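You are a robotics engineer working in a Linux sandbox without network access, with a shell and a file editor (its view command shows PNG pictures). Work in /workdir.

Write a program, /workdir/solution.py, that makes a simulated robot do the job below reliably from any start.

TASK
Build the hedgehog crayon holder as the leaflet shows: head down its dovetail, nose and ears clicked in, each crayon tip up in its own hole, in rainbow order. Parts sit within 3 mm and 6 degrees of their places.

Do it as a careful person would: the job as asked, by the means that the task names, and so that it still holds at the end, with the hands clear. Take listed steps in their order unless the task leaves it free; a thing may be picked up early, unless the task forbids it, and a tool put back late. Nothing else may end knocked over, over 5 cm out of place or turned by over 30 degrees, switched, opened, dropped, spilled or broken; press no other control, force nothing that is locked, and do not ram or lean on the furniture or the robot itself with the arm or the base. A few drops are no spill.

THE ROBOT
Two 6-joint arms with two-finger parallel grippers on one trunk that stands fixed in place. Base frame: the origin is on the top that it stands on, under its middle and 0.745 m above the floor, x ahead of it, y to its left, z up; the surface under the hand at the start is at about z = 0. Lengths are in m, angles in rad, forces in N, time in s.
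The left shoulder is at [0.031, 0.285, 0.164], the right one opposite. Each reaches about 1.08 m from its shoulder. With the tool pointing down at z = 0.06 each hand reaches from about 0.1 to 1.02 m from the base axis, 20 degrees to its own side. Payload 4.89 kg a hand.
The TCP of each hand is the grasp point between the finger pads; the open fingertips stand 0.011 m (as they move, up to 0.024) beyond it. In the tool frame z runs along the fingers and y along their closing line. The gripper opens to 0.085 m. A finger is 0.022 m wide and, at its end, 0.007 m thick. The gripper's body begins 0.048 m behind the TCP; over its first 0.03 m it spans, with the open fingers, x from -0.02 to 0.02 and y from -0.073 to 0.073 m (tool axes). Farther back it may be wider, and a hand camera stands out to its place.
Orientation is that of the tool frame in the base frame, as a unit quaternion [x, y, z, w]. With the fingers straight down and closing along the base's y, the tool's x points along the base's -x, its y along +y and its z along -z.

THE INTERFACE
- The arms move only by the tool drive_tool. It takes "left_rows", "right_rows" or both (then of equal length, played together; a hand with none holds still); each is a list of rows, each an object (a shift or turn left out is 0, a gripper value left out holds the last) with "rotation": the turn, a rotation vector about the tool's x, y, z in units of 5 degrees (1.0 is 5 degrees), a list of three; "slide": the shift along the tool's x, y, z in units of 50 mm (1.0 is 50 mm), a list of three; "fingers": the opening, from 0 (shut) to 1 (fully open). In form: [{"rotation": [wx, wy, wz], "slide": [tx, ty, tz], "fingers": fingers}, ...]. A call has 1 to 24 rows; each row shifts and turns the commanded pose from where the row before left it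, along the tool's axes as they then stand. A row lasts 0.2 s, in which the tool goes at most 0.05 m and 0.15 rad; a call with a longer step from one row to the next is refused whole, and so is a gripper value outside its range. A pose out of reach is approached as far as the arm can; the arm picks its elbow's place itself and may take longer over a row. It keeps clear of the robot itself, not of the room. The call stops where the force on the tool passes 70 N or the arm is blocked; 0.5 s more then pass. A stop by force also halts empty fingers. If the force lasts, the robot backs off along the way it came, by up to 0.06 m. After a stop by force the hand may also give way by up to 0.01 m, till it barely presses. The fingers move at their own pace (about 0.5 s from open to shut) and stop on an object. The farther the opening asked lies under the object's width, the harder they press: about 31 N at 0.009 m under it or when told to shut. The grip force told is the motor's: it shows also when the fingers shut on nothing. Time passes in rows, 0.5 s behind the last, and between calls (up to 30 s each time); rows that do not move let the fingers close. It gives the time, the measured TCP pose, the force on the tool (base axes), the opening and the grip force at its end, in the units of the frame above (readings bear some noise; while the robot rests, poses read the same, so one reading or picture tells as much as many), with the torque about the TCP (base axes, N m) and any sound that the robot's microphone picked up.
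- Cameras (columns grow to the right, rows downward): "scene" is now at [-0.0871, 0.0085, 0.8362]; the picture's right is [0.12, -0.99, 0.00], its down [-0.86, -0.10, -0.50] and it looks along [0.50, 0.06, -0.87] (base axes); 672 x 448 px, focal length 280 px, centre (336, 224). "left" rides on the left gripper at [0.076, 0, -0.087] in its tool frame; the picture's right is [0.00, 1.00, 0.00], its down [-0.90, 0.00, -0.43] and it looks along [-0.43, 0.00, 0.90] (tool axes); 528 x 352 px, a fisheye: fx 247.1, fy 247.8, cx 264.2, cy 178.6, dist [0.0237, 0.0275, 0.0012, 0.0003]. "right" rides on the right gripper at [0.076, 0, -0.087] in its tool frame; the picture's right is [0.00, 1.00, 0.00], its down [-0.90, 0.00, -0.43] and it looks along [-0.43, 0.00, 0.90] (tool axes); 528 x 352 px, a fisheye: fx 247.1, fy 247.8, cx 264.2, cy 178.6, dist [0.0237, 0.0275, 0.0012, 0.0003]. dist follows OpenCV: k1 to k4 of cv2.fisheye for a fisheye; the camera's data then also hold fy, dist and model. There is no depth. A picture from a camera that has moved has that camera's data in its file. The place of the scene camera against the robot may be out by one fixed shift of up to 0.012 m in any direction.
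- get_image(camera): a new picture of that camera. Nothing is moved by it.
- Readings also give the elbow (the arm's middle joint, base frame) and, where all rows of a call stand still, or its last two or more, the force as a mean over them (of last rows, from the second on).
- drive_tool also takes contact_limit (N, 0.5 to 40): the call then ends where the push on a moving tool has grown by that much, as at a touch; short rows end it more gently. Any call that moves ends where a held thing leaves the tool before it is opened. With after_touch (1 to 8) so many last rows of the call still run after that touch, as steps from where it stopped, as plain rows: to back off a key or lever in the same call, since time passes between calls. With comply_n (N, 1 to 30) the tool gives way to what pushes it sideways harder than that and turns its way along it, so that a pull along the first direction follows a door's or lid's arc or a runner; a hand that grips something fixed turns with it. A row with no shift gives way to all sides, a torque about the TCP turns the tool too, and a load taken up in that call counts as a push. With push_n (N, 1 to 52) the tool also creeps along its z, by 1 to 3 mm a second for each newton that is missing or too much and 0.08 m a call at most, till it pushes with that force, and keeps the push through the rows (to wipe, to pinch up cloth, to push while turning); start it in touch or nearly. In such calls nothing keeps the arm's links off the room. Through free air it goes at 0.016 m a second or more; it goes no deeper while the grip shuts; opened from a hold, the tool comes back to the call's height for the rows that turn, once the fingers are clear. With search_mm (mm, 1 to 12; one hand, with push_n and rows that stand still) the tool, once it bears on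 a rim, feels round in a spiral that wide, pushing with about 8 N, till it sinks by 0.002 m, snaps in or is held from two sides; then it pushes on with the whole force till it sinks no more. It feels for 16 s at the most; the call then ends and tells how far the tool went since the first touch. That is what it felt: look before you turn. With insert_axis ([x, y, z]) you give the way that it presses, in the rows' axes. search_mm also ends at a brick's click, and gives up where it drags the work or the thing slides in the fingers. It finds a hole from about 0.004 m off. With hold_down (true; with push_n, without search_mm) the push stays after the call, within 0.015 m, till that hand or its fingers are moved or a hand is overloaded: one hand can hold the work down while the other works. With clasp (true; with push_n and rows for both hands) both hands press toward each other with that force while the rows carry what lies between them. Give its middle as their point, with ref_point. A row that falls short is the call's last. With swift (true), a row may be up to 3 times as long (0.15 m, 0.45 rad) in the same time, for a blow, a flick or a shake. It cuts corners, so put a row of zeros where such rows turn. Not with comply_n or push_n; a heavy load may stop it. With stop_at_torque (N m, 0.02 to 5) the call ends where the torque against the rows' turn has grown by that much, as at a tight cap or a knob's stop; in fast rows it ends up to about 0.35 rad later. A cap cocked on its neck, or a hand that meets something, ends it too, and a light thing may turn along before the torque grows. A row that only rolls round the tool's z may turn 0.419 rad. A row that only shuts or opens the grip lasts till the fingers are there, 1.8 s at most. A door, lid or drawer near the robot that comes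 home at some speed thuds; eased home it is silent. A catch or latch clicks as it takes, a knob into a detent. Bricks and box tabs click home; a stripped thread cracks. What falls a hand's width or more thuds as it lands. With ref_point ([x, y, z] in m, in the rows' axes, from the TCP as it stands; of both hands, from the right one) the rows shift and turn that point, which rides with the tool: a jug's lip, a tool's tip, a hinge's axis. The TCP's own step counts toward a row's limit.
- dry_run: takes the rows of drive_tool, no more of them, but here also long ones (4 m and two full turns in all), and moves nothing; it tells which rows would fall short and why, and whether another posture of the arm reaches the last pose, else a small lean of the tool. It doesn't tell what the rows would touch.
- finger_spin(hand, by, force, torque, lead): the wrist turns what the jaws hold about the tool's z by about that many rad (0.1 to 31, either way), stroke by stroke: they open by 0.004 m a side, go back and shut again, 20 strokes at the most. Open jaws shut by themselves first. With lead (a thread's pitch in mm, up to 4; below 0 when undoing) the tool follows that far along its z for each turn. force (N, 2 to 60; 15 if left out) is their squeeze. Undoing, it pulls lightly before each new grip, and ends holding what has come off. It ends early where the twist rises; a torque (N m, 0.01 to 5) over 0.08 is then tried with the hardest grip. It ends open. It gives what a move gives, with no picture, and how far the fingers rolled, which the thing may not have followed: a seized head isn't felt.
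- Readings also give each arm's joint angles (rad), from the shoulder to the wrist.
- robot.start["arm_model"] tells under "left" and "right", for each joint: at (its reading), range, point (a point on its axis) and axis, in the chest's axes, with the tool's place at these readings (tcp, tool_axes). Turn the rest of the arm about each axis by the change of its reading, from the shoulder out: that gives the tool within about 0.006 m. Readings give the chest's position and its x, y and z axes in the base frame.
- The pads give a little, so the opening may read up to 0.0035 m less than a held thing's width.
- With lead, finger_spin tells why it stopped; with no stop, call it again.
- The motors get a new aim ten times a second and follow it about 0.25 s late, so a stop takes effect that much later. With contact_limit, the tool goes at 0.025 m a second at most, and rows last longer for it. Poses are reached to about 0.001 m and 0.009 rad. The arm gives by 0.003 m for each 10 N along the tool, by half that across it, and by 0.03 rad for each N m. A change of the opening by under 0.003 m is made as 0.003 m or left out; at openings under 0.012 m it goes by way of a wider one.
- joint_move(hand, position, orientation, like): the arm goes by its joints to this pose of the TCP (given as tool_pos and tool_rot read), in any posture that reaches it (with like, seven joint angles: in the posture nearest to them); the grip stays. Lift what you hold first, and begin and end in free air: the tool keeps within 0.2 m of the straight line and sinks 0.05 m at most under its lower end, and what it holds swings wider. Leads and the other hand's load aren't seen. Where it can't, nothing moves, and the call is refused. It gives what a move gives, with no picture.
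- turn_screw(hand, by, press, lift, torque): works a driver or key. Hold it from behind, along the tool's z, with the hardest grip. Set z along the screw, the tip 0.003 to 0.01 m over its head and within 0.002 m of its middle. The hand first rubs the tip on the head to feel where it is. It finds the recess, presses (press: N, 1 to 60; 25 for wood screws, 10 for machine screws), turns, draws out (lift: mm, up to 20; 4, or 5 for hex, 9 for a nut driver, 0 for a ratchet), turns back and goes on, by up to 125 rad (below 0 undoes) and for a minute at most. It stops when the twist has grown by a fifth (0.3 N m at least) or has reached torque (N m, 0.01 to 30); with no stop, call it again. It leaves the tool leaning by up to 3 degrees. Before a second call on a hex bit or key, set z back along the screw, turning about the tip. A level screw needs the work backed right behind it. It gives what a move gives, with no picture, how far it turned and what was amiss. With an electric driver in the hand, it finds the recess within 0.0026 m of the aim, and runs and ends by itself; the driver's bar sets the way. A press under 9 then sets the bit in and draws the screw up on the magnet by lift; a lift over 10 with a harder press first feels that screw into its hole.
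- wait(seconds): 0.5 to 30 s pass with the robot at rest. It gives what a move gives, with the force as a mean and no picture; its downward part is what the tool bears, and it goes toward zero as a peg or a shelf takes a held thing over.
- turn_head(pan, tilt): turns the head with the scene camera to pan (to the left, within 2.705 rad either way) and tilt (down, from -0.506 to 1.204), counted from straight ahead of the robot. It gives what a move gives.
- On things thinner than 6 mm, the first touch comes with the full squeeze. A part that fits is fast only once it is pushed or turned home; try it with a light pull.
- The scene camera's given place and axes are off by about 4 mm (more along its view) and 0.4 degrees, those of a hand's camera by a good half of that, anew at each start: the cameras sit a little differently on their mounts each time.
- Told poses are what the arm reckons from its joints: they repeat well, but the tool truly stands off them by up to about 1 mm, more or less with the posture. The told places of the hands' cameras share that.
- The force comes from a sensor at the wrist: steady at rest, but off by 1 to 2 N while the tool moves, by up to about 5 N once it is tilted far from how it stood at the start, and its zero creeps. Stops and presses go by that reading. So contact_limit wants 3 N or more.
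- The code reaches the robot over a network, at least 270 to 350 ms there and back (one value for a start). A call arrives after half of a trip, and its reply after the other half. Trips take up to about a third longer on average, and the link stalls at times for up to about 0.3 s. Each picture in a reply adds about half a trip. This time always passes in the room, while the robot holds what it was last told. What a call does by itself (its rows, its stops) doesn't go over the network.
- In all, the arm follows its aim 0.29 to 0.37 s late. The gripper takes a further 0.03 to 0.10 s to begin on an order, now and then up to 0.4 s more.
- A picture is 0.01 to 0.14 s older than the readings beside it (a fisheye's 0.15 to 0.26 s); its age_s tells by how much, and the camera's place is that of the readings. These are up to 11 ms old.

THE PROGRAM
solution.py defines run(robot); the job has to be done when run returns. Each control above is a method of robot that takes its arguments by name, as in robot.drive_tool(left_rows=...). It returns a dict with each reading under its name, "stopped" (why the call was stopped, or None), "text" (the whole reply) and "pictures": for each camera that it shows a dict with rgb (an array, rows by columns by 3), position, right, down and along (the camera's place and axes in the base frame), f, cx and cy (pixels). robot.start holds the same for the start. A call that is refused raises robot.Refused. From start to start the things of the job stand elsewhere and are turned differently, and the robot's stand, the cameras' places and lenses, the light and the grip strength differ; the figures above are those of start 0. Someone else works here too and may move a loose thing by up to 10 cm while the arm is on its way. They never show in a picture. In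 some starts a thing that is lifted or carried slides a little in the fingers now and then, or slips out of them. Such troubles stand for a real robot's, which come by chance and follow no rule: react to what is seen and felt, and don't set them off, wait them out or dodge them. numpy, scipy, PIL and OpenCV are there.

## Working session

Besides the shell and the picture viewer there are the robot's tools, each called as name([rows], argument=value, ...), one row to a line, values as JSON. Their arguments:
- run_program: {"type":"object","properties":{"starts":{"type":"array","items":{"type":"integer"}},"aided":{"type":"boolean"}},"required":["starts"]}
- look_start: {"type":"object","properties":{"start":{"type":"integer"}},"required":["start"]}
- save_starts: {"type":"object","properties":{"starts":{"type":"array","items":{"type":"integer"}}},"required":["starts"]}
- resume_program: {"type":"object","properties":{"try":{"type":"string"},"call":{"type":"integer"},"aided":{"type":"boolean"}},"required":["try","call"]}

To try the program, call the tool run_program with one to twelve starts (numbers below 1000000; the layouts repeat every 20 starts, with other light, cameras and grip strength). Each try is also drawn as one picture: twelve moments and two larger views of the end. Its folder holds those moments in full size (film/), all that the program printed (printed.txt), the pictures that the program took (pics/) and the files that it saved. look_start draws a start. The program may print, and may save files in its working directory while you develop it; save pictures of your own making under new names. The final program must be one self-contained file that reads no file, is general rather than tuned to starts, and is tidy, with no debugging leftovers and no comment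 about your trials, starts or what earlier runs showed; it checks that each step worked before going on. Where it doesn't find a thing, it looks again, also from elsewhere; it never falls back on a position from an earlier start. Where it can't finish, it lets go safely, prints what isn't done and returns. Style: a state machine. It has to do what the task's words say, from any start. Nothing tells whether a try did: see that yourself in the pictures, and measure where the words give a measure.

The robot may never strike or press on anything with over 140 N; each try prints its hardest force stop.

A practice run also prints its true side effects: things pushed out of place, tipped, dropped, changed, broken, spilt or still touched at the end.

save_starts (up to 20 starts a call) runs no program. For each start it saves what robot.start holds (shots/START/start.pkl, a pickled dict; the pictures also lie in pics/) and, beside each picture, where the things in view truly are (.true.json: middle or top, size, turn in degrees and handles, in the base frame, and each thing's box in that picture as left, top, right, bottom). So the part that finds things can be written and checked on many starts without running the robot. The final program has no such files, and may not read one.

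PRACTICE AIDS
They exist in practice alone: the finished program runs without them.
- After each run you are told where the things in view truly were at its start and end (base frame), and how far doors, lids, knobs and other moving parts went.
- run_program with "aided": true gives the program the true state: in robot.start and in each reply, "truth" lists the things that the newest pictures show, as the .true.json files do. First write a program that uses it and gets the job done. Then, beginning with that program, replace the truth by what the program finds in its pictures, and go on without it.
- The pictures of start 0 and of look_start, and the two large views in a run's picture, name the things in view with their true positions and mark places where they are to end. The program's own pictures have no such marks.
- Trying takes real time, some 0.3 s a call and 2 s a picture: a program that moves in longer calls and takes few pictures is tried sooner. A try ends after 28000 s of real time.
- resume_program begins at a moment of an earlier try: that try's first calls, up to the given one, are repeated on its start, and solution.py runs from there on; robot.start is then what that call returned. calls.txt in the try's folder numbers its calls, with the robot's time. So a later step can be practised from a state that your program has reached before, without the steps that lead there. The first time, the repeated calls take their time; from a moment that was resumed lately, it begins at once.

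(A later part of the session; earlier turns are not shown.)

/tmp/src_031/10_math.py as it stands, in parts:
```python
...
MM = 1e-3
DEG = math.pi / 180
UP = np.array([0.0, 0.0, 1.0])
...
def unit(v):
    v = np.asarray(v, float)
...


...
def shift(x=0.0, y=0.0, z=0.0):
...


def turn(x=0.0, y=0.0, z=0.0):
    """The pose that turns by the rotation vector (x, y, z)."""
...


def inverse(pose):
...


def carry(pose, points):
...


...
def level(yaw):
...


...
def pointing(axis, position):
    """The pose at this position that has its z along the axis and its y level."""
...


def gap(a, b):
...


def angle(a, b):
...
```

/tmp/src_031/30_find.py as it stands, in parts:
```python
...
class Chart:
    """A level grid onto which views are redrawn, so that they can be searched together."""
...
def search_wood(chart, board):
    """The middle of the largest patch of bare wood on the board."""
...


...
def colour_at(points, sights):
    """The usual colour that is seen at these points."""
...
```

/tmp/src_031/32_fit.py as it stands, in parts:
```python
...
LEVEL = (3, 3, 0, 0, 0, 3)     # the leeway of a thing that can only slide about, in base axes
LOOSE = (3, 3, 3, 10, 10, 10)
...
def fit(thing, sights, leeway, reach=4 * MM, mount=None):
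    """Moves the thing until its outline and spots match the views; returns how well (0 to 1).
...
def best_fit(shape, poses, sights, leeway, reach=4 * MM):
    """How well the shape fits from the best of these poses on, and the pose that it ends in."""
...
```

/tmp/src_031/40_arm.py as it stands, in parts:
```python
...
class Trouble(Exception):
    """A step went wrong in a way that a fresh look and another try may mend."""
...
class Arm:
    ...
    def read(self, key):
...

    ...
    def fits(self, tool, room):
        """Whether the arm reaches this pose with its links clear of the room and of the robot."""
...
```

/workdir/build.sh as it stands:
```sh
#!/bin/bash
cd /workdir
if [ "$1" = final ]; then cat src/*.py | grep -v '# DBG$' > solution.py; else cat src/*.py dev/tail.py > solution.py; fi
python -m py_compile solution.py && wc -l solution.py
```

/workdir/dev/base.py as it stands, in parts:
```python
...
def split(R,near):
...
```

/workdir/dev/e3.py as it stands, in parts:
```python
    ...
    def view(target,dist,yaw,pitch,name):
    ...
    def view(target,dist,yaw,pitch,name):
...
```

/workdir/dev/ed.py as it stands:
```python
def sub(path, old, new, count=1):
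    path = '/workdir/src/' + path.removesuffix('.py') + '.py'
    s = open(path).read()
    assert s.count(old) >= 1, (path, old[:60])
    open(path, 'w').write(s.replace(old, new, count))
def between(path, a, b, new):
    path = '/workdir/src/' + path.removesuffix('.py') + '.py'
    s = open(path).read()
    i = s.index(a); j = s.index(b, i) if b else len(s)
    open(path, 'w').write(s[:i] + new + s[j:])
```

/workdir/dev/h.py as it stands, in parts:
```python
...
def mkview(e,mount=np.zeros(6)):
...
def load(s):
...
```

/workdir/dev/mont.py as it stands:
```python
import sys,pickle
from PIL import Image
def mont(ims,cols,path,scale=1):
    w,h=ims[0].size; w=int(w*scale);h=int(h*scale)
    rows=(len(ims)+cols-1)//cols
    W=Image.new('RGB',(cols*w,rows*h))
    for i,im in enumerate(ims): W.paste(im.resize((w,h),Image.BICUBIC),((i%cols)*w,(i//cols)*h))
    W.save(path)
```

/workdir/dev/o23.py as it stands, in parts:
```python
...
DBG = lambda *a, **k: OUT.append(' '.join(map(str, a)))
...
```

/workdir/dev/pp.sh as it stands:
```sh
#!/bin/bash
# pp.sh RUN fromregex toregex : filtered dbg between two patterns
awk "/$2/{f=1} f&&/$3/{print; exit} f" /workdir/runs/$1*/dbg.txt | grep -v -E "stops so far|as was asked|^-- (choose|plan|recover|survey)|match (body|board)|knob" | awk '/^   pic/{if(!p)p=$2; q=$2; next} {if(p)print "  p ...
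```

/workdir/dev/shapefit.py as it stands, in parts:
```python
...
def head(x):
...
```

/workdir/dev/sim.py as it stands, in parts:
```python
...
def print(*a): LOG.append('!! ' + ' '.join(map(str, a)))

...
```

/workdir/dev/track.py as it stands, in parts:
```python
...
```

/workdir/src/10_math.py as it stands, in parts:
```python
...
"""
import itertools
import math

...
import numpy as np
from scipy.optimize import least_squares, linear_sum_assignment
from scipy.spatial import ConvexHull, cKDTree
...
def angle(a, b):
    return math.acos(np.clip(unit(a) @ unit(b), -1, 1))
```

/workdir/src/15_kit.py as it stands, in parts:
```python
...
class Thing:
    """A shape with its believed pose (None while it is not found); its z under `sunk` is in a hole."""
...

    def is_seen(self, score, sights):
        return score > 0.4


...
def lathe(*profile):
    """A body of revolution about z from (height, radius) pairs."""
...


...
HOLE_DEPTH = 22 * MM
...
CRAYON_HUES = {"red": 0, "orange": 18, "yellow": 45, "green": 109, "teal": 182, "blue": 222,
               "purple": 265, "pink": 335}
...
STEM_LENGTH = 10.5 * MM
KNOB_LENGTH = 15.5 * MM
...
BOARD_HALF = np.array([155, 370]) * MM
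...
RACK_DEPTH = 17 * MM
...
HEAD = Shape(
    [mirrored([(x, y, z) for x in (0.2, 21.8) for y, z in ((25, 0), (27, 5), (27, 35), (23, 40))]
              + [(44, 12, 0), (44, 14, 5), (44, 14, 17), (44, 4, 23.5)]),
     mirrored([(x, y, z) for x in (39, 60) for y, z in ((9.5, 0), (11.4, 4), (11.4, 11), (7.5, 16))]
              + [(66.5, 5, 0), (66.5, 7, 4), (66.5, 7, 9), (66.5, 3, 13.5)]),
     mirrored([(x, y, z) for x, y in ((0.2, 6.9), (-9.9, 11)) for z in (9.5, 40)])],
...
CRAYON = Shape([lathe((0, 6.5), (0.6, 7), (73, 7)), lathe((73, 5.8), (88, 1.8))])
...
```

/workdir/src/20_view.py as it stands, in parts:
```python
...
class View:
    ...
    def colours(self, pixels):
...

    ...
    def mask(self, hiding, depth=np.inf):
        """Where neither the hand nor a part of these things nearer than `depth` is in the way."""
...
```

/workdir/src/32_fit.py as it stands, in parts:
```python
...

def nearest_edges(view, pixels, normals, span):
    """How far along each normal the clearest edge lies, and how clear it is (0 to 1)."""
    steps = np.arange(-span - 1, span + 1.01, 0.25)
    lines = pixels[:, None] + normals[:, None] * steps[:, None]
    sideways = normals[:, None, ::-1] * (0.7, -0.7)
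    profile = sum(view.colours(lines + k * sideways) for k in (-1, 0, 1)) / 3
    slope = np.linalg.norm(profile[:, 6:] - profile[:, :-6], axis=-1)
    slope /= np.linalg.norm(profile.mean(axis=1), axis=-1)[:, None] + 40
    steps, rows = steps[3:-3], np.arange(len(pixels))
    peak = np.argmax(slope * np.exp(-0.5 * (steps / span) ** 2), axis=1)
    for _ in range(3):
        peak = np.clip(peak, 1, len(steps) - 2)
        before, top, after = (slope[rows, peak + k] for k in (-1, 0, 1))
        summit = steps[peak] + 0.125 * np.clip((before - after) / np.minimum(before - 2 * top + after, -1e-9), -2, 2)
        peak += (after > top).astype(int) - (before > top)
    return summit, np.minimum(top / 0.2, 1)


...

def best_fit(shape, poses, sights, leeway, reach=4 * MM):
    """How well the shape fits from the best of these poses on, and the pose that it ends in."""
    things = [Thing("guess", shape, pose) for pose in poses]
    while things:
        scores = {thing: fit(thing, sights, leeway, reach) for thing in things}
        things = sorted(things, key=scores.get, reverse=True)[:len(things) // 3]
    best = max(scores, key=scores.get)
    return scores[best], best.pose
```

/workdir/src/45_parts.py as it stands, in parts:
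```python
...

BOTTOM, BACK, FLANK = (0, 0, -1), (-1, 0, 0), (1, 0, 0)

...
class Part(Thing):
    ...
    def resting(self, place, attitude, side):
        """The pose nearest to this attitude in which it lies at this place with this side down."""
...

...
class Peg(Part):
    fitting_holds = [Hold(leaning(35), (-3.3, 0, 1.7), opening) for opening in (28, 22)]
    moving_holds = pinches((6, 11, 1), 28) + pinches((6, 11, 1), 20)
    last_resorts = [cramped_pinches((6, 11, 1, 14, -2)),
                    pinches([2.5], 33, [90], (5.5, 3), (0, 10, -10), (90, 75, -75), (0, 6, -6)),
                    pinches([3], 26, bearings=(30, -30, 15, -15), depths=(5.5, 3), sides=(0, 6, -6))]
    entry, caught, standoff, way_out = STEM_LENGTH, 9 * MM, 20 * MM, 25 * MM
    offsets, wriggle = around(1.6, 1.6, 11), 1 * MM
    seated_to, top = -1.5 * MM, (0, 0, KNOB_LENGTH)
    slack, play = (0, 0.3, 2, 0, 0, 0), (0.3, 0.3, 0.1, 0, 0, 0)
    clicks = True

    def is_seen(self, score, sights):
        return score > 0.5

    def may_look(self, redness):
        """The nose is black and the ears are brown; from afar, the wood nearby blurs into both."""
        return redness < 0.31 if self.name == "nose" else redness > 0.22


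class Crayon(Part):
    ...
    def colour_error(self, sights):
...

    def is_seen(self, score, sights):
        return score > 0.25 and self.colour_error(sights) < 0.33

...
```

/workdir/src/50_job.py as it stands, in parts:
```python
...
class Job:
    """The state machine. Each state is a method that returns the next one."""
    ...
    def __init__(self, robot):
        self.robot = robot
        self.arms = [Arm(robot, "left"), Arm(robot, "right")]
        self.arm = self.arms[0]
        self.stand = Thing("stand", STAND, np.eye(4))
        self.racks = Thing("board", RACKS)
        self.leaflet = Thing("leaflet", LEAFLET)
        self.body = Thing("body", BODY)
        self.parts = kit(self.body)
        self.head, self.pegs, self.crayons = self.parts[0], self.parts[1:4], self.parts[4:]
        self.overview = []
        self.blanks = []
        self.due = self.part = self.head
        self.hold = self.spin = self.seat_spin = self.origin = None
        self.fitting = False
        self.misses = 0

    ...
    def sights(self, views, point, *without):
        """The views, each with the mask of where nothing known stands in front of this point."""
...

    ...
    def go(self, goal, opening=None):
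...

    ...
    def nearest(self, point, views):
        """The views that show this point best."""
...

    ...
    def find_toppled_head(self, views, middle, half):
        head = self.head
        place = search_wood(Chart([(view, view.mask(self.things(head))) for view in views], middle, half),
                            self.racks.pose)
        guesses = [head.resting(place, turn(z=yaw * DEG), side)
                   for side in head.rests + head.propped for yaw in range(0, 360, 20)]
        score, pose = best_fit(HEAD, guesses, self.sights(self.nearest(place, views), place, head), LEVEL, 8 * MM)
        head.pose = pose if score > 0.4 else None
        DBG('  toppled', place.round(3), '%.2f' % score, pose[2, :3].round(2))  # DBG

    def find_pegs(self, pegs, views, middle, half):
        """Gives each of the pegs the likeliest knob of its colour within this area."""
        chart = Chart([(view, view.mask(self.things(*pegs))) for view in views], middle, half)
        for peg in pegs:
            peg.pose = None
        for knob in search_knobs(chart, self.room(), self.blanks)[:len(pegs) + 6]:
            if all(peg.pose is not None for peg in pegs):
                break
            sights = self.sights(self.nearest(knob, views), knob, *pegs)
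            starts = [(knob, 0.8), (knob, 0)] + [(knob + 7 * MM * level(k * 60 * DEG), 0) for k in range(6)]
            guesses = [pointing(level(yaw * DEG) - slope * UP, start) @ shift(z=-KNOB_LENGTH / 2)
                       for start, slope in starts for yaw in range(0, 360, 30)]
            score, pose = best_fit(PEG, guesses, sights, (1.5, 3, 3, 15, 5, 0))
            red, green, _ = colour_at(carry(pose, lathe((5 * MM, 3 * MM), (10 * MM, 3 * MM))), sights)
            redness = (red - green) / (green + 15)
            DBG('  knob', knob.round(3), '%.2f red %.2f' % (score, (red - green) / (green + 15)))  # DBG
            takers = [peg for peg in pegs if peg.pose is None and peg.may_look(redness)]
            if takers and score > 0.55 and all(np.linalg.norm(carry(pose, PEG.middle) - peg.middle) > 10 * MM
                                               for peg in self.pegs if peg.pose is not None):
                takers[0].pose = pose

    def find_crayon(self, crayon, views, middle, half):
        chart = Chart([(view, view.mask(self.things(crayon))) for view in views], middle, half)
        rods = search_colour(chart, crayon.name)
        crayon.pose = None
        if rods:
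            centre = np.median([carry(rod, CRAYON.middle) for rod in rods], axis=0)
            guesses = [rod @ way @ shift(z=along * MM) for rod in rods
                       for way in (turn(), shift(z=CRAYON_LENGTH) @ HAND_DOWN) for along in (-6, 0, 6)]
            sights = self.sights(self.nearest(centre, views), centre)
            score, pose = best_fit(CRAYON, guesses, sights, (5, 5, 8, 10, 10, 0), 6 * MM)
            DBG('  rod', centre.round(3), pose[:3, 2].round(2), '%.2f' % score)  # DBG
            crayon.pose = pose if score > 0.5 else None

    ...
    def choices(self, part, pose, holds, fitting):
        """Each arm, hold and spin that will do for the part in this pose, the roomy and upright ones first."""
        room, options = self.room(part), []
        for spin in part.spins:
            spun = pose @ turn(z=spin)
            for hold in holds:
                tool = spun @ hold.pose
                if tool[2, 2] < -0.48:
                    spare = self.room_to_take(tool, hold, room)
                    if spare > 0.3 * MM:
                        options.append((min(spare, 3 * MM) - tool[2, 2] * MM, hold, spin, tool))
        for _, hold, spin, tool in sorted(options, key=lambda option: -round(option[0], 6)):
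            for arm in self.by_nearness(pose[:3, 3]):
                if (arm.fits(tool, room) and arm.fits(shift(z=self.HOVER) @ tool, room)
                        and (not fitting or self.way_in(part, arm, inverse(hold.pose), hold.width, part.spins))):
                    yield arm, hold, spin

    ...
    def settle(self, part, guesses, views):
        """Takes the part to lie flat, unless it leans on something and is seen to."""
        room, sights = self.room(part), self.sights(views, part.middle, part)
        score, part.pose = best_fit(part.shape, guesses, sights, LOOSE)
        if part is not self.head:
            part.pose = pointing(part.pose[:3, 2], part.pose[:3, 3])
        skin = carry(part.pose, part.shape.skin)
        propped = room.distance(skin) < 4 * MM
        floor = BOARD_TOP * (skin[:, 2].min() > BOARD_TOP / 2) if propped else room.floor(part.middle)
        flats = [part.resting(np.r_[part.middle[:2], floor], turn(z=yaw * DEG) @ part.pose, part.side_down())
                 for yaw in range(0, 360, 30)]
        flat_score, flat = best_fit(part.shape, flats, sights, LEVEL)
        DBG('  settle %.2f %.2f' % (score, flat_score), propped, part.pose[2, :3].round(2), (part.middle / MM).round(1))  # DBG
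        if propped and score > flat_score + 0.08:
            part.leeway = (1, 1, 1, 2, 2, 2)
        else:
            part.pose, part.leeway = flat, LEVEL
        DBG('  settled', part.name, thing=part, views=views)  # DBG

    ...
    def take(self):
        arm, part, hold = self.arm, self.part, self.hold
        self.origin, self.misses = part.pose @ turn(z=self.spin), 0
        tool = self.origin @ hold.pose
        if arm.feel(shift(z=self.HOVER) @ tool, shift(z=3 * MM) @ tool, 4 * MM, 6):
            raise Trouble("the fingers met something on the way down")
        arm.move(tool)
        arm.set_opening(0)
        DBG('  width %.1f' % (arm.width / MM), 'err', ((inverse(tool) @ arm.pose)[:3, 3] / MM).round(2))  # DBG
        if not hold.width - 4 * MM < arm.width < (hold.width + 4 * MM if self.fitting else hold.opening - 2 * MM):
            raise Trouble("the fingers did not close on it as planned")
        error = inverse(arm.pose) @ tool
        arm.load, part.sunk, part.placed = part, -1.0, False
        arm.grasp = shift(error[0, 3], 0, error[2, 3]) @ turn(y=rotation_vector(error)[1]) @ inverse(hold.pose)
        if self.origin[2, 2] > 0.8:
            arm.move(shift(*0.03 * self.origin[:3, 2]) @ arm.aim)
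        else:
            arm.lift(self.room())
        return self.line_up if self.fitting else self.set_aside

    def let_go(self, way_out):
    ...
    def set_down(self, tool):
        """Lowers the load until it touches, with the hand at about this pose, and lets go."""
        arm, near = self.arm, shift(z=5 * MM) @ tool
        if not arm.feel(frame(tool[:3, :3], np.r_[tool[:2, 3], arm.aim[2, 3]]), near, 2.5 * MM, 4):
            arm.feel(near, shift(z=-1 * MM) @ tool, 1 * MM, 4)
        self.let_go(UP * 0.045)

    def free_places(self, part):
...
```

View /workdir/v/a.png

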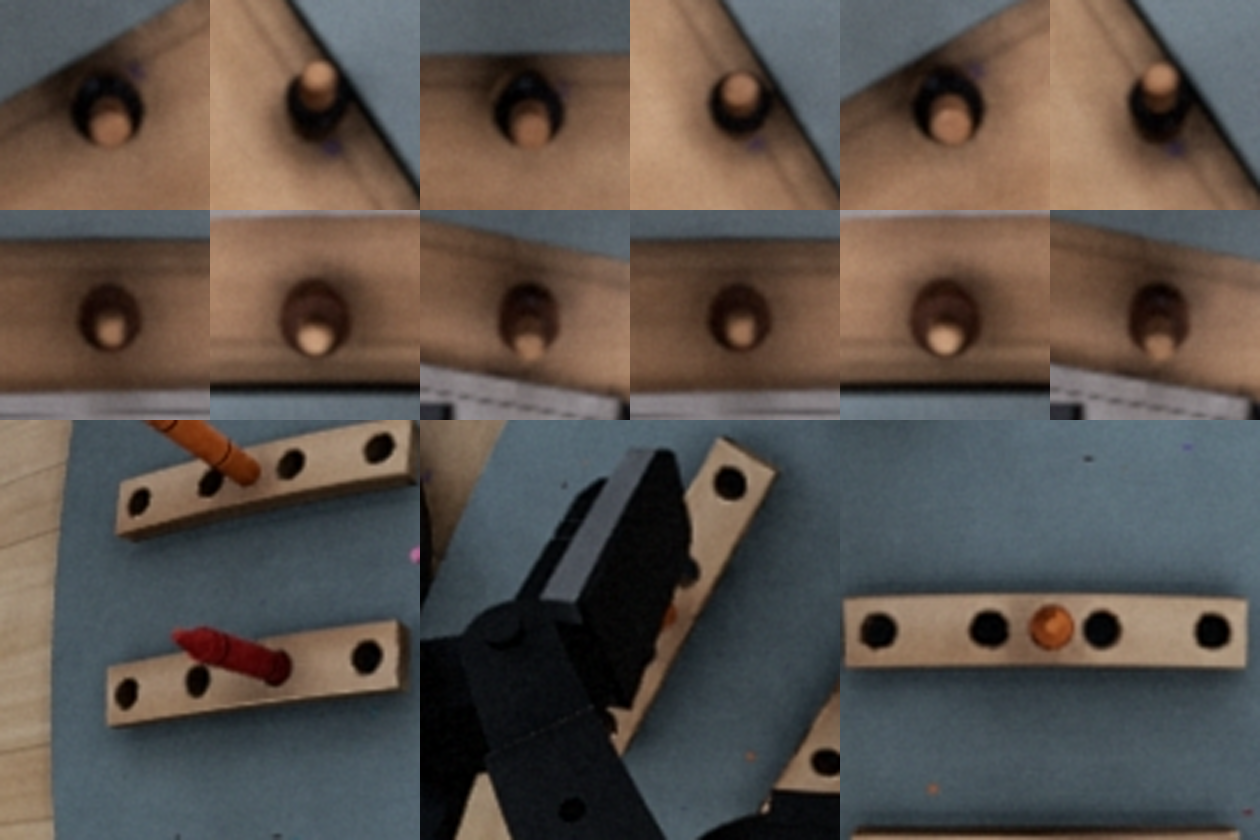

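```bash
cd /workdir; dev/pp.sh 031_start77 "DROP teal" "GAVE UP" 140 | grep -v "^  *>> .*stopped in row" | head -100;  python dev/track.py 031_start77 teal | tail -8; cat dev/snap.py; ls dev
```

```text
DROP teal [ 0.328 -0.223  0.152]
!! teal: test drop
  pics 239-246
  rod [ 0.386 -0.266  0.05 ] [-0.03 -0.95 -0.3 ] 0.65
-- inspect teal left 2263 #983
  pics 247-249
  rod [ 0.381 -0.264  0.05 ] [0.14 0.98 0.12] 0.50
  settle 0.47 0.46 True [-1.    0.    0.09] [ 385.1 -267.5   17.3]
  settled teal [ 384.4 -268.5   16. ] yaw -98.9 err [ 0.4 -1.5 -0. ] T -5.0 90
-- make_room teal right 2302 #995
-- approach yellow right 2324 #997
  pics 250-250
  match yellow 0.70 col 0.04 [ 408.9 -294.4   53. ] yaw -101.5 err [-1.1 -0.4  0. ] T -90.0 0
-- take yellow right 2324 #998
  width 13.5 err [-0.2  -0.05 -0.22]
-- line_up yellow right 2334 #1002
DROP yellow [ 0.403 -0.276  0.103]
!! yellow: test drop
  pics 251-258
  rod [ 0.378 -0.262  0.05 ] [-0.04 -0.97 -0.26] 0.60
-- inspect teal left 2386 #1033
  pics 259-261
  rod [ 0.382 -0.267  0.05 ] [0.14 0.98 0.11] 0.52
  settle 0.49 0.48 True [-0.99  0.    0.11] [ 385.  -267.4   18.3]
  settled teal [ 384.2 -269.4   16. ] yaw -98.5 err [ 0.2 -2.4 -0. ] T -5.0 90
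-- make_room teal right 2424 #1045
-- approach yellow right 2450 #1048
  pics 262-262
  match yellow 0.63 col 0.08 [ 408.8 -293.1   53. ] yaw -35.7 err [-1.2  0.9 -0. ] T -136.0 0
-- take yellow right 2450 #1049
  width 14.0 err [-0.69 -0.29  0.29]
-- set_aside yellow right 2460 #1053
  lay [1 0 0] (1, 0, 0) [0.454 0.074 0.016]
-- make_room teal right 2480 #1060
-- nudge teal right 2480 #1060
  nudge [ 0.381 -0.313  0.009] [-0.033  0.005  0.   ] [-0.06 -0.42 -0.91]
  pics 263-270
  rod [ 0.379 -0.262  0.05 ] [0.05 0.94 0.33] 0.61
  rod [0.441 0.114 0.05 ] [0.04 1.   0.  ] 0.87
-- inspect teal left 2558 #1092
  pics 271-273
  rod [ 0.388 -0.272  0.05 ] [-0.   -1.    0.01] 0.46
!! teal: it is not seen where it was expected
  pics 274-281
  rod [ 0.376 -0.261  0.05 ] [-0.03 -0.94 -0.33] 0.59
  rod [0.447 0.117 0.05 ] [0.03 1.   0.02] 0.94
-- inspect teal left 2659 #1132
  pics 282-284
  rod [ 0.39  -0.271  0.05 ] [0.05 0.98 0.2 ] 0.59
  settle 0.50 0.41 True [-0.98  0.    0.2 ] [ 384.2 -268.5   10.2]
  settled teal [ 383.9 -267.5   10.5] yaw 87.2 err [ 0.9 -0.5 -5.5] T -5.0 90
-- make_room teal right 2702 #1145
-- nudge teal right 2702 #1145
!! teal: there is no room to take hold of it
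  pics 285-292
  rod [ 0.384 -0.268  0.05 ] [-0.04 -0.96 -0.29] 0.59
  rod [0.45  0.099 0.05 ] [ 0.04  1.   -0.03] 0.85
  pics 293-306
  rod [ 0.379 -0.263  0.05 ] [ 0.01 -1.    0.  ] 0.56
  rod [0.449 0.107 0.05 ] [0.04 1.   0.01] 0.95
-- inspect teal right 2858 #1217
  pics 307-309
  rod [ 0.377 -0.276  0.05 ] [0.15 0.98 0.11] 0.45
!! teal: it is not seen where it was expected
  pics 310-317
  rod [ 0.384 -0.266  0.05 ] [-0.03 -0.96 -0.27] 0.58
  rod [0.451 0.101 0.05 ] [ 0.04  1.   -0.02] 0.87
  pics 318-331
  rod [ 0.379 -0.261  0.05 ] [ 0.01 -1.    0.08] 0.57
  rod [0.45  0.108 0.05 ] [0.04 1.   0.01] 0.96
-- inspect teal right 3043 #1297
  pics 332-334
  rod [ 0.387 -0.27   0.05 ] [-0.07 -0.95 -0.3 ] 0.49
!! teal: it is not seen where it was expected
  pics 335-342
  rod [ 0.375 -0.26   0.05 ] [0.03 0.93 0.36] 0.64
  rod [0.447 0.101 0.05 ] [ 0.05  1.   -0.03] 0.79
  pics 343-356
  rod [ 0.37  -0.259  0.05 ] [-0.02  0.99 -0.16] 0.62
  rod [0.444 0.111 0.05 ] [0.04 1.   0.01] 0.89
-- inspect teal right 3228 #1378
  pics 357-359
  rod [ 0.389 -0.269  0.05 ] [ 0.01 -1.    0.03] 0.47
!! teal: it is not seen where it was expected
GAVE UP teal
239 survey teal right 2219 #957 | teal jumbo cra [0.384, -0.267, 0.016] -5.0 90
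# kinematic replay from a logged state:  snap.py RUN:call[:state] ...
exec(open('/workdir/dev/sim.py').read().split("if __name__ ==")[0])
def restore(spec):
    global JOB
    run, call, *st = spec.split(':')
    S = [pickle.loads(s) for s in pickle.load(open(glob.glob('/workdir/runs/%s*/snaps.pkl' % run)[0], 'rb'))]
    s = [s for s in S if s['call'] == int(call) and (not st or s['state'] == st[0])][0]
    LOG.clear(); JOB = j = Sim(Fake(0)); T = {t.name: t for t in (j.racks, j.leaflet, j.body, *j.parts)}
    for n, d in s['things'].items(): vars(T[n]).update(d)
    for a, d in zip(j.arms, s['arms']):
        vars(a).update(d); a.load = T.get(d['load']); a.drive([{'fingers': s['hold']['width'] / FULL_OPENING if a.load else 1}])
        if a.name == s['arm']: j.arm = a
    j.due, j.part = T[s['due']], T[s['part']]; vars(j).update(s['job']); j.due.tries = 1
    if s['hold']: j.hold = Hold(np.eye(4), (0, 0, 0), 0); vars(j.hold).update(s['hold'])
    j.truth = {n: t.pose for n, t in T.items()}
    for p in j.parts[:j.parts.index(j.due)]:
        if not p.home: p.home, p.pose = True, p.goal
    return j, getattr(j, s['state'])
def events():
    ev = []
    for l in LOG:
        w = l.split()
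        if l.startswith('!!'): ev.append('<' + l[3:].replace('The hedgehog is built.', 'OK')[:45] + '>')
        elif w[0] == '--' and w[1] in ('set_aside', 'put_back', 'line_up'): ev.append({'line_up': '', 'set_aside': 'a:', 'put_back': 'BACK:'}[w[1]] + ''.join(x[:2] for x in w[2:-2]) + w[-2][0].upper())
    return ' '.join(ev)
def replay(spec):
    global RESUME
    j, state = restore(spec); RESUME = lambda j: state; j.TRIES = 5; t = time.process_time(); j.run()
    return '%s cpu %d %s' % (spec, time.process_time() - t, events())
if __name__ == '__main__':
    from multiprocessing import Pool
    with Pool(2) as p:
        for l in p.imap(replay, sys.argv[1:]): _print(l[:330], flush=True)
ba1.pkl
ba1.py
base.py
collect.py
crop.py
d.sh
e1.py
e2.py
e3.py
e4.py
e5.py
e6.py
e7.py
e8.py
e9.py
ed.py
geo.py
h.py
leaf.py
m2.py
m_drop.py
m_pinch.py
mont.py
mounts.pkl
o1.py
o10.py
o11.py
o12.py
o13.py
o14.py
o15.py
o16.py
o17.py
o18.py
o19.py
o2.py
o20.py
o21.py
o22.py
o23.py
o3.py
o4.py
o5.py
o6.py
o7.py
o8.py
o9.py
ov.py
pp.sh
res.py
s.py
s2.py
sf2.py
sh.py
shapefit.py
show.py
sim.py
sim2.py
snap.py
start0.py
t1.py
t2.py
t3.py
t4.py
t5.py
t6.py
t7.py
t8.py
t9.py
tail.py
track.py
vis0.py
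x1.py
x1r.py
x2.py
x3.py
x3r.py
x4.py
x5.py
x_reach.py
```

```bash
cd /workdir; python dev/ov.py 031_start77 teal 200 2 247 248 249 271 272 273; cp v/a.png v/b.png; dev/pp.sh 031_start77 "DROP green" "GAVE UP" 140 | grep -v "^  *>> .*stopped in row" | head -12; python dev/ov.py 031_start77 green 200 2 $(awk '/inspect green/{f=1} f&&/^   pic/{print $2}' runs/031_start77/dbg.txt | head -3); python - <<'EOF'
import cv2,numpy as np
cv2.imwrite('/workdir/v/a.png',np.vstack([cv2.imread('/workdir/v/%s.png'%k) for k in 'ba']))
EOF
```

```text
DROP green [ 0.335 -0.091  0.094]
!! green: test drop
  pics 369-376
  rod [ 0.375 -0.258  0.05 ] [-0.03 -0.95 -0.31] 0.61
  rod [ 0.066 -0.002  0.042] [-0.32 -0.95 -0.05] 0.78
  rod [0.446 0.106 0.05 ] [0.04 1.   0.01] 0.86
-- inspect green left 3422 #1456
  pics 377-379
  rod [ 0.063 -0.032  0.05 ] [-0.32 -0.95 -0.01] 0.79
  settle 0.79 0.77 False [-1.    0.   -0.01] [ 43.6 -33.9   5.7]
  settled green [ 44.1 -35.1   7. ] yaw -108.4 err [-0.9 -0.1 -0. ] T -103.0 90
-- make_room green right 3484 #1469
```

View /workdir/v/a.png

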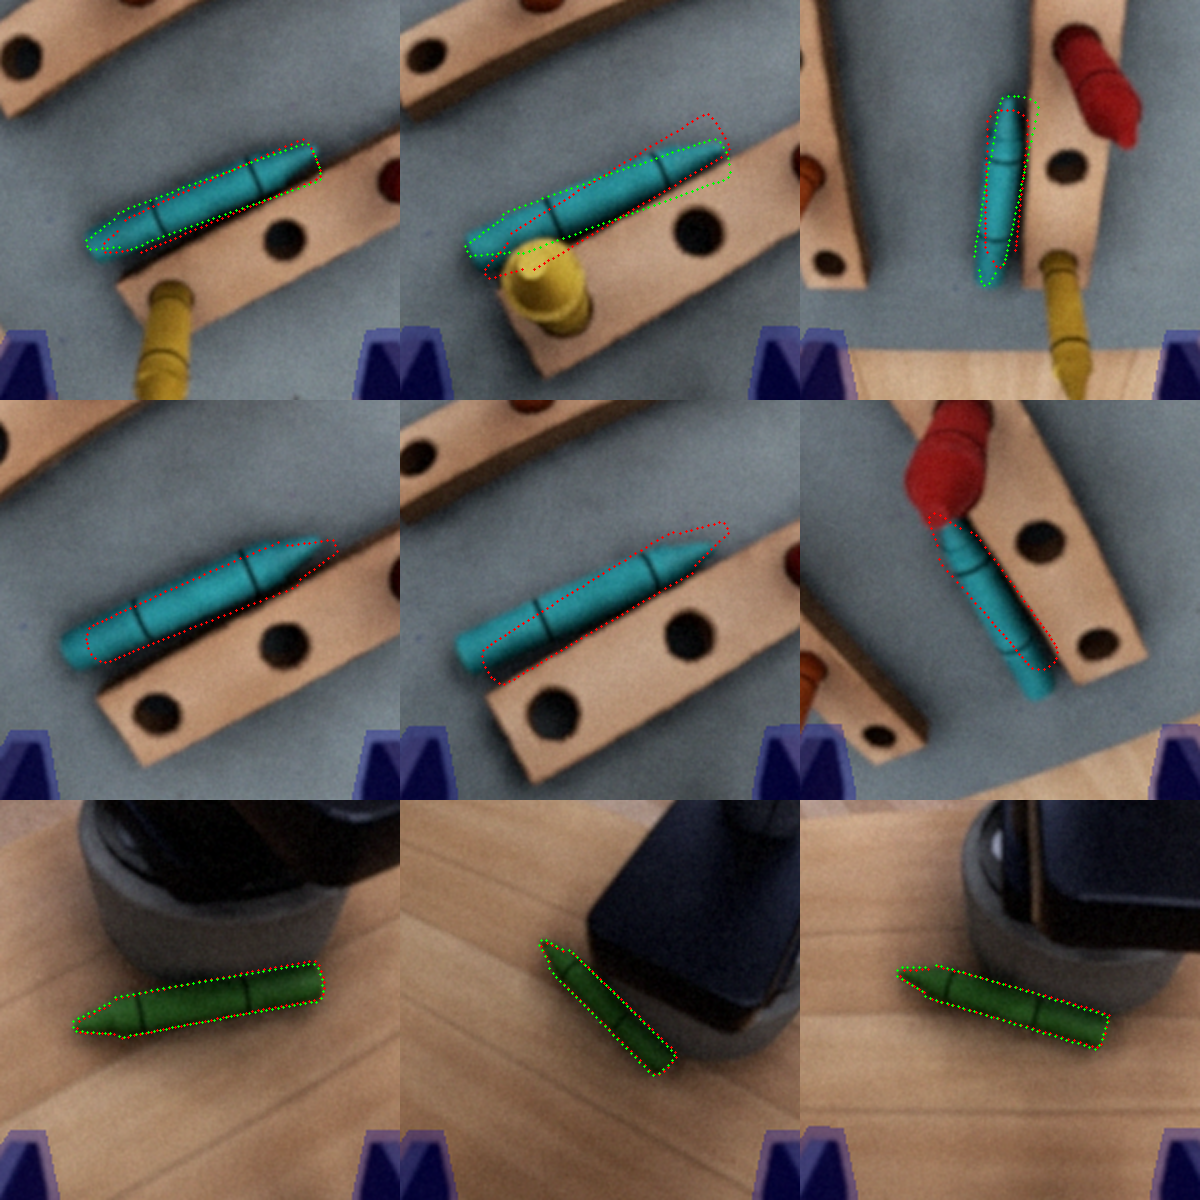

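```bash
cd /workdir; cat dev/h.py; cat > /tmp/e.py <<'EOF'
exec(open('/workdir/dev/ed.py').read())
sub('10_math', 'import itertools\n', 'import copy\nimport itertools\n')
sub('10_math', 'from scipy.optimize', 'from scipy.ndimage import maximum_filter1d\nfrom scipy.optimize')
sub('15_kit', '''    def is_seen(self, score, sights):
        return score > 0.4
''', '''    def likeness(self, colours):
        """How well each of these colours goes with the thing (0 to 1)."""
        return np.ones(colours.shape[:-1])

    def is_seen(self, score, sights):
        return score > 0.4
''')
sub('32_fit', '''def nearest_edges(view, pixels, normals, span):
    """How far along each normal the clearest edge lies, and how clear it is (0 to 1)."""''',
'''def nearest_edges(view, thing, pixels, normals, span):
    """How far along each normal the thing's likeliest edge lies, and how clear it is (0 to 1)."""''')
sub('32_fit', '''    steps, rows = steps[3:-3], np.arange(len(pixels))
''', '''    slope *= maximum_filter1d(thing.likeness(profile), 21)[:, 3:-3]
    steps, rows = steps[3:-3], np.arange(len(pixels))
''')
sub('32_fit', 'nearest_edges(view, pixels, normals, span)\n                matched', 'nearest_edges(view, thing, pixels, normals, span)\n                matched')
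sub('32_fit', '''def best_fit(shape, poses, sights, leeway, reach=4 * MM):
    """How well the shape fits from the best of these poses on, and the pose that it ends in."""
    things = [Thing("guess", shape, pose) for pose in poses]
''', '''def best_fit(original, poses, sights, leeway, reach=4 * MM):
    """How well a thing fits from the best of these poses on, and the pose that it would end in."""
    things = [copy.copy(original) for _ in poses]
    for thing, pose in zip(things, poses):
        thing.pose, thing.sunk = pose, -1.0
''')
sub('45_parts', '''    def is_seen(self, score, sights):
        return score > 0.25 and''', '''    def likeness(self, colours):
        return np.clip(2 - colour_error(colours, self.name) / 0.35, 0.1, 1)

    def is_seen(self, score, sights):
        return score > 0.25 and''')
sub('45_parts', 'BOTTOM, BACK, FLANK = (0, 0, -1), (-1, 0, 0), (1, 0, 0)', 'BOTTOM, TOP, BACK, FLANK = (0, 0, -1), (0, 0, 1), (-1, 0, 0), (1, 0, 0)')
sub('45_parts', '''    entry, caught, standoff, way_out = STEM_LENGTH''', '''    rests = [FLANK, TOP]
    entry, caught, standoff, way_out = STEM_LENGTH''')
sub('45_parts', "        return score > 0.5\n", "        return score > (0.62 if self.sunk == self.seated_to else 0.5)\n")
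sub('50_job', 'best_fit(HEAD, guesses', 'best_fit(head, guesses')
sub('50_job', 'best_fit(CRAYON, guesses', 'best_fit(crayon, guesses')
sub('50_job', 'best_fit(part.shape, guesses', 'best_fit(part, guesses')
sub('50_job', 'best_fit(part.shape, flats', 'best_fit(part, flats')
between('50_job', '            starts = [(knob, 0.8)', '            takers = ', '''            starts = [knob] + [knob + 7 * MM * level(yaw * DEG) for yaw in range(0, 360, 60)]
            axes = [level(yaw * DEG) for yaw in range(0, 360, 30)]
            pairs = [*itertools.product(axes + [-UP], starts), *((axis - 0.8 * UP, knob) for axis in axes)]
            guesses = [pointing(*pair) @ shift(z=-KNOB_LENGTH / 2) for pair in pairs]
            score, pose = best_fit(pegs[0], guesses, sights, (1.5, 3, 3, 15, 5, 0))
            past_stem = (3 + 2.5 * pose[2, 2] ** 2) * MM
            red, green, _ = colour_at(carry(pose, lathe((5 * MM, past_stem), (10 * MM, past_stem))), sights)
            redness = (red - green) / (green + 15)
            DBG('  knob', knob.round(3), '%.2f red %.2f' % (score, redness), pose[:3, 2].round(1))  # DBG
''')
sub('50_job', "        if propped and score > flat_score + 0.08:", "        if score > flat_score + (0.08 if propped else 0.25):")
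sub('50_job', '''        self.let_go(UP * 0.045)
''', '''        closing = tool[:3, 1]
        self.let_go(0.045 * unit(UP - closing[2] * closing))
''')
sub('50_job', '''with the hand at about this pose, and lets go."""''', '''with the hand at about this pose, and slides the fingers off it."""''')
sub('50_job', '''            raise Trouble("the fingers met something on the way down")
''', '''            self.bumps.append(tool)
            raise Trouble("the fingers met something on the way down")
''')
sub('50_job', "        self.blanks = []\n", "        self.blanks = []    # places where a closer look found nothing\n        self.bumps = []     # grasps on the way to which the fingers met something\n")
sub('50_job', '''                if tool[2, 2] < -0.48:
''', '''                if tool[2, 2] < -0.48 and not any(alike(tool, bump) for bump in self.bumps):
''')
sub('10_math', '''    return math.acos(np.clip(unit(a) @ unit(b), -1, 1))
''', '''    return math.acos(np.clip(unit(a) @ unit(b), -1, 1))


def alike(a, b):
    """Whether two poses stand at about the same place and point about the same way."""
    return gap(a, b) < 5 * MM and angle(a[:3, 2], b[:3, 2]) < 12 * DEG
''')
EOF
python /tmp/e.py; ./build.sh; time python dev/o23.py 'teal|nose|ear' 031_start77 | cut -c1-150
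```

```text
import sys,pickle,glob,time,os
DBG=lambda *a,**k:print(*a)
for f in sorted(glob.glob('/workdir/src/*.py')): exec(compile(open(f).read(),f,'exec'))
sys.path.insert(0,'/workdir/dev')
from mont import mont
from PIL import Image
np.set_printoptions(suppress=True,linewidth=170,precision=2)
RUNS={int(d.split('start')[1]):d for d in glob.glob('/workdir/runs/01[34]_start*')}
def mkview(e,mount=np.zeros(6)):
    s=e['state'];h=e['hand']
    tool=frame(Rotation.from_quat(s[h+'_tool_rot']).as_matrix(),s[h+'_tool_pos'])
    v=View(h,e['pic'],mount,tool,min(s[h+'_width'],.085)); v.tag=e['tag']; v.hand=h; v.truth=e['truth']; return v
def load(s):
    return [mkview(e) for e in pickle.load(open(RUNS[s]+'/log.pkl','rb'))]
def truths(V):
    T={}
    for v in V:
        for t in v.truth: T[(t['name'],tuple(np.round(t['centre'],2)))]=t
    T=list(T.values()); get=lambda k:[t for t in T if k in t['name']]
    c=np.array(get('pink')[0]['centre']); o={}
    o['board']=shift(c[0]-.065,c[1]+.156,.009)
    b=get('body')[0]; o['body']=shift(*b['centre'][:2],.009)@turn(z=(b['yaw']+180)*DEG)@shift(.0705)
    h=get('head')[0]; o['head']=shift(*h['centre'][:2],.009)@turn(z=(h['yaw']+180)*DEG)@shift(-.028)
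    o['leaflet']=get('leaflet')[0]; o['pegs']=get(' ear')+get('nose'); o['crayons']=get('crayon')
    return o
def err(a,b):
    d=inverse(b)@a; return np.r_[d[:3,3]/MM,rotation_vector(d)[2]/DEG].round(1)
1858 solution.py
031_start77 nose 23 notseen truth-dist 0.062
031_start77 nose 33 ok err [ 0.1  0.5 -0.8] dtilt 0(90) ['0.83 0.82 False '] 4s
031_start77 nose 44 ok err [-0.4  0.2  0. ] dtilt 0(180) ['0.72 0.67 True ['] 4s
031_start77 nose 54 ok err [0.2 0.4 0. ] dtilt 0(180) ['0.64 0.70 True ['] 4s
031_start77 nose 100 ok err [-0.3  0.5  0. ] dtilt 0(180) ['0.75 0.77 True ['] 4s
031_start77 nose 124 ok err [-0.4  0.2  0. ] dtilt 0(180) ['0.76 0.74 True ['] 4s
031_start77 left ear 135 ok err [ 0.1 -0.   0.2] dtilt 0(90) ['0.88 0.86 False '] 4s
031_start77 left ear 146 ok err [-0.1 -0.  -0.8] dtilt 0(90) ['0.82 0.82 False '] 5s
031_start77 right ear 152 ok err [-0.5  0.6  0.2] dtilt 0(90) ['0.76 0.71 False '] 4s
031_start77 right ear 163 ok err [-0.2  0.6  0. ] dtilt 0(180) ['0.88 0.87 False '] 4s
031_start77 right ear 166 ok err [0.5 0.  0. ] dtilt 0(180) ['0.84 0.89 False '] 4s
031_start77 teal 247 ok err [-0.1  0.6 -0. ] dtilt 0(90) ['0.60 0.61 True ['] 8s
031_start77 teal 259 ok err [-0.2  0.5 -0. ] dtilt 0(90) ['0.59 0.58 True ['] 9s
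031_start77 teal 271 ok err [-0.2  0.8 -0. ] dtilt 0(90) ['0.54 0.57 True ['] 9s
031_start77 teal 282 ok err [-0.2  1.  -0. ] dtilt 0(90) ['0.56 0.60 True ['] 9s
031_start77 teal 307 ok err [-0.1  1.  -0. ] dtilt 0(90) ['0.61 0.63 True ['] 9s
031_start77 teal 332 ok err [-0.3  1.1 -0. ] dtilt 0(90) ['0.53 0.54 True ['] 9s
031_start77 teal 357 ok err [-0.2  0.8 -0. ] dtilt 0(90) ['0.51 0.57 True ['] 9s
real	0m55.126s
user	1m46.399s
sys	0m0.455s
```

```bash
cd /workdir; cat > dev/o24.py <<'EOF'
# nominal crayon matches, with and without the colour weighting
exec(open('/workdir/dev/h.py').read())
import re, collections
class Fake: start = pickle.load(open('/workdir/shots/0/start.pkl','rb'))
DBG = lambda *a, **k: None
NEW = Crayon.likeness
def one(d):
    L = pickle.load(open(d + '/log.pkl', 'rb')); F = iter(pickle.load(open(d + '/fits.pkl', 'rb'))); out = []
    for l in open(d + '/dbg.txt'):
        if l.startswith('--'): state = l.split()[1]
        if not l.startswith(('  match', '  settled')): continue
        i, name, pose, idx = next(F)
        if name not in CRAYON_HUES or state not in ('approach', 'line_up', 'verify', 'review'): continue
        t = [t for k in idx for t in L[k]['truth'] if name in t['name']]
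        if not t: continue
        j = Job(Fake); T = {t.name: t for t in (j.racks, j.leaflet, j.body, *j.parts)}
        for n, p in L[idx[-1]]['things']:
            if n in T: T[n].pose = p
        p = T[name]; start = p.pose; views = [mkview(L[k], L[k]['mount']) for k in idx]; res = []
        racked = start[2, 2] > 0.9999
        p.sunk = RACK_DEPTH if state == 'approach' and racked else HOLE_DEPTH if state in ('verify', 'review') else -1
        lee = {'approach': (3, 3, 0, .1, .1, 0) if racked else LEVEL, 'line_up': p.slack}.get(state, p.play)
        for f in (Thing.likeness, NEW):
            Crayon.likeness = f; p.pose = start; s = fit(p, j.sights(views, p.middle, p), lee)
            e = (carry(p.pose, (0, 0, .044)) - t[-1]['centre']) / MM; res += [s, np.hypot(*e[:2]), abs(e[2])]
        out.append((state, name, d[-11:], idx[-1], *res))
    return out
from multiprocessing import Pool
with Pool(2) as p: R = sum(p.map(one, [d for r in sys.argv[1:] for d in sorted(glob.glob('runs/%s*' % r))]), [])
for st in ('approach', 'line_up', 'verify', 'review'):
    A = np.array([r[4:] for r in R if r[0] == st]); print(st, len(A))
    for q in (0.01, .1, .5, .9, .98): print('  ', q, np.quantile(A, q, axis=0))
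for n in CRAYON_HUES:
    A = np.array([r[4:] for r in R if r[1] == n]); print(n, np.median(A, axis=0), A.min(axis=0)[[0, 3]])
for r in R:
    if r[7] < 0.35 or r[8] > r[5] + 0.7: print(r[:4], np.array(r[4:]))
EOF
time python dev/o24.py 029 031
```

```text
approach 247
   0.01 [0.36 0.13 0.   0.36 0.12 0.  ]
   0.1 [0.7  0.37 0.   0.71 0.35 0.  ]
   0.5 [0.85 0.77 0.   0.87 0.76 0.  ]
   0.9 [0.94 1.84 0.   0.94 1.52 0.  ]
   0.98 [0.97 3.64 0.41 0.97 3.45 0.41]
line_up 169
   0.01 [0.71 0.08 0.02 0.72 0.09 0.04]
   0.1 [0.84 0.36 0.2  0.84 0.37 0.21]
   0.5 [0.94 0.78 0.75 0.94 0.78 0.73]
   0.9 [0.97 1.43 1.32 0.97 1.43 1.32]
   0.98 [0.98 1.99 2.45 0.98 2.01 2.41]
verify 203
   0.01 [0.58 0.09 0.01 0.61 0.1  0.01]
   0.1 [0.7  0.41 0.1  0.74 0.41 0.1 ]
   0.5 [0.84 1.15 0.58 0.84 1.13 0.55]
   0.9 [0.93 2.29 1.52 0.93 2.26 1.42]
   0.98 [0.96 3.46 4.74 0.96 2.93 2.07]
review 169
   0.01 [0.71 0.18 0.02 0.73 0.18 0.01]
   0.1 [0.77 0.33 0.08 0.8  0.32 0.08]
   0.5 [0.89 0.79 0.49 0.9  0.77 0.45]
   0.9 [0.94 1.71 1.29 0.94 1.52 1.2 ]
   0.98 [0.96 2.37 2.51 0.96 2.01 1.56]
red [0.87 0.89 0.3  0.88 0.87 0.32] [0.59 0.56]
orange [0.86 0.88 0.44 0.86 0.89 0.4 ] [0.27 0.22]
yellow [0.9  0.76 0.38 0.9  0.76 0.37] [0.63 0.63]
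green [0.87 0.96 0.4  0.9  0.91 0.39] [0.54 0.53]
teal [0.87 0.77 0.33 0.87 0.74 0.31] [0.7  0.69]
blue [0.9  0.78 0.39 0.91 0.75 0.39] [0.72 0.72]
purple [0.91 0.74 0.19 0.91 0.78 0.19] [0.71 0.71]
pink [0.82 0.95 0.26 0.81 0.93 0.26] [0.42 0.43]
('line_up', 'orange', '031_start71', 244) [0.86 0.37 1.27 0.9  1.41 0.57]
('line_up', 'purple', '031_start78', 115) [0.86 0.56 0.99 0.8  1.29 0.38]
('approach', 'orange', '031_start79', 190) [ 0.28 28.79 16.    0.22 29.09 16.  ]
('approach', 'orange', '031_start79', 235) [ 0.27 28.77 16.    0.27 29.01 16.  ]
('approach', 'orange', '031_start79', 280) [ 0.3  21.9  16.    0.3  20.61 16.  ]
real	0m25.159s
user	0m39.745s
sys	0m1.341s
```

```bash
cd /workdir; cat > /tmp/e.py <<'EOF'
exec(open('/workdir/dev/ed.py').read())
sub('45_parts', 'return score > 0.25 and self.colour_error', 'return score > 0.35 and self.colour_error')
sub('50_job', 'crayon.pose = pose if score > 0.5 else None', 'crayon.pose = pose if score > 0.45 else None')
EOF
python /tmp/e.py; cat > dev/o25.py <<'EOF'
# head across the board's edge
exec(open('/workdir/dev/h.py').read())
class Fake: start = pickle.load(open('/workdir/shots/0/start.pkl','rb'))
def one(c):
    run, idx, half = c
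    d = 'runs/' + run; L = pickle.load(open(d + '/log.pkl', 'rb')); j = Job(Fake); T = {t.name: t for t in (j.racks, j.leaflet, j.body, *j.parts)}
    for n, p in L[idx[-1]]['things']:
        if n in T: T[n].pose = p
    views = [mkview(L[i], L[i]['mount']) for i in idx]; head = j.head
    t = [t for i in idx for t in L[i]['truth'] if 'head' in t['name']][-1]
    place = search_wood(Chart([(view, view.mask(j.things(head))) for view in views], *((t['centre'], half) if half else j.AREA)), j.racks.pose)
    out = ['%s %d place %s truth %s %s' % (run, idx[0], place, t['centre'], t['tilt'])]
    local = carry(inverse(j.racks.pose), place)[:2]; over = np.sign(local) * (np.abs(local) > BOARD_HALF - 30 * MM)
    for out_mm, z, lee in ((0, 0, LEVEL), (25, -9, LEVEL), (25, -5, LOOSE), (20, -5, (3,3,3,5,5,5))):
        p = place + j.racks.pose[:3, :3] @ np.r_[over * out_mm, z] * MM; t0 = time.process_time()
        guesses = [head.resting(p, turn(z=yaw * DEG), side) for side in head.rests + head.propped for yaw in range(0, 360, 20)]
        sights = j.sights(j.nearest(p, views), p, head)
        s, pose = best_fit(head, guesses, sights, lee, 8 * MM); s2, pose2 = best_fit(head, [pose], sights, LOOSE, 6 * MM)
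        f = lambda pose: '%s %d' % (((carry(pose, (head.shape.skin.min(axis=0) + head.shape.skin.max(axis=0)) / 2) - t['centre']) / MM).round(), angle(pose[:3, 2], UP) / DEG)
        out.append('   %s %s: %.2f %s -> %.2f %s  %ds' % (out_mm, lee, s, f(pose), s2, f(pose2), time.process_time() - t0))
    return '\n'.join(out)
from multiprocessing import Pool
with Pool(2) as p:
    for l in p.imap(one, [('031_start73', range(20, 28), 0), ('031_start73', range(42, 45), .06), ('031_start73', range(92, 95), .06), ('031_start79', range(39, 47), 0), ('031_start79', range(36, 39), .06), ('031_start79', range(47, 61), 0)]): print(l, flush=True)
EOF
time python dev/o25.py
```

```text
031_start73 20 place [ 0.48 -0.1   0.01] truth [0.508, -0.105, 0.02] 141
   0 (3, 3, 0, 0, 0, 3): 0.39 [-18.  -5.  27.] 90 -> 0.44 [-18.  -6.  25.] 99  20s
   25 (3, 3, 0, 0, 0, 3): 0.48 [ 3. -0. -6.] 149 -> 0.78 [2. 0. 0.] 142  22s
   25 (3, 3, 3, 10, 10, 10): 0.76 [2. 1. 1.] 142 -> 0.76 [2. 1. 1.] 142  27s
   20 (3, 3, 3, 5, 5, 5): 0.75 [2. 1. 1.] 142 -> 0.76 [2. 1. 1.] 142  27s
031_start73 42 place [ 0.48 -0.1   0.01] truth [0.508, -0.105, 0.02] 141
   0 (3, 3, 0, 0, 0, 3): 0.25 [-28.  -8.  16.] 89 -> 0.29 [-27.  -9.  12.] 94  30s
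   25 (3, 3, 0, 0, 0, 3): 0.30 [ 1. -0.  3.] 90 -> 0.28 [ 2. -0.  2.] 89  31s
   25 (3, 3, 3, 10, 10, 10): 0.64 [2. 0. 1.] 141 -> 0.68 [2. 0. 1.] 140  38s
   20 (3, 3, 3, 5, 5, 5): 0.64 [2. 0. 1.] 141 -> 0.68 [2. 0. 1.] 140  37s
031_start73 92 place [ 0.48 -0.1   0.01] truth [0.508, -0.105, 0.02] 141
   0 (3, 3, 0, 0, 0, 3): 0.21 [-28.  -5.  16.] 90 -> 0.24 [-26.  -5.  16.] 97  31s
   25 (3, 3, 0, 0, 0, 3): 0.31 [ 2.  1. -6.] 149 -> 0.69 [2. 0. 1.] 141  31s
   25 (3, 3, 3, 10, 10, 10): 0.67 [2. 0. 1.] 141 -> 0.69 [2. 0. 1.] 141  38s
   20 (3, 3, 3, 5, 5, 5): 0.67 [2. 0. 1.] 141 -> 0.69 [2. 0. 1.] 140  38s
031_start79 39 place [0.43 0.18 0.01] truth [0.464, 0.169, 0.017] 161
   0 (3, 3, 0, 0, 0, 3): 0.39 [-16.  16.  30.] 89 -> 0.43 [-16.  15.  27.] 91  21s
   25 (3, 3, 0, 0, 0, 3): 0.53 [-4.  2.  3.] 178 -> 0.71 [-0.  1.  3.] 163  19s
   25 (3, 3, 3, 10, 10, 10): 0.60 [-2.  5. 11.] 100 -> 0.60 [-2.  5. 11.] 100  24s
   20 (3, 3, 3, 5, 5, 5): 0.48 [ 1.  2. -2.] 92 -> 0.49 [ 1.  2. -2.] 92  25s
031_start79 36 place [0.43 0.18 0.01] truth [0.464, 0.169, 0.017] 161
   0 (3, 3, 0, 0, 0, 3): 0.21 [-10.  17.  19.] 90 -> 0.23 [-10.  16.  22.] 86  31s
   25 (3, 3, 0, 0, 0, 3): 0.34 [-2. 15. 15.] 44 -> 0.35 [-4. 17. 16.] 25  28s
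   25 (3, 3, 3, 10, 10, 10): 0.37 [-2. 16. -6.] 150 -> 0.40 [-2. 16. -6.] 150  33s
   20 (3, 3, 3, 5, 5, 5): 0.36 [-4. 14. -5.] 130 -> 0.35 [-3. 14. -4.] 131  33s
031_start79 47 place [0.43 0.18 0.01] truth [0.464, 0.169, 0.017] 161
   0 (3, 3, 0, 0, 0, 3): 0.31 [-13.   9.  30.] 90 -> 0.28 [-14.   9.  29.] 87  24s
   25 (3, 3, 0, 0, 0, 3): 0.50 [-4.  2.  3.] 178 -> 0.62 [-2. -0.  2.] 164  23s
   25 (3, 3, 3, 10, 10, 10): 0.64 [-2. -0.  2.] 163 -> 0.67 [-2. -1.  2.] 163  28s
   20 (3, 3, 3, 5, 5, 5): 0.45 [-6. -3.  8.] 99 -> 0.44 [-6. -3.  8.] 99  29s
real	6m2.207s
user	11m43.546s
sys	0m0.854s
```

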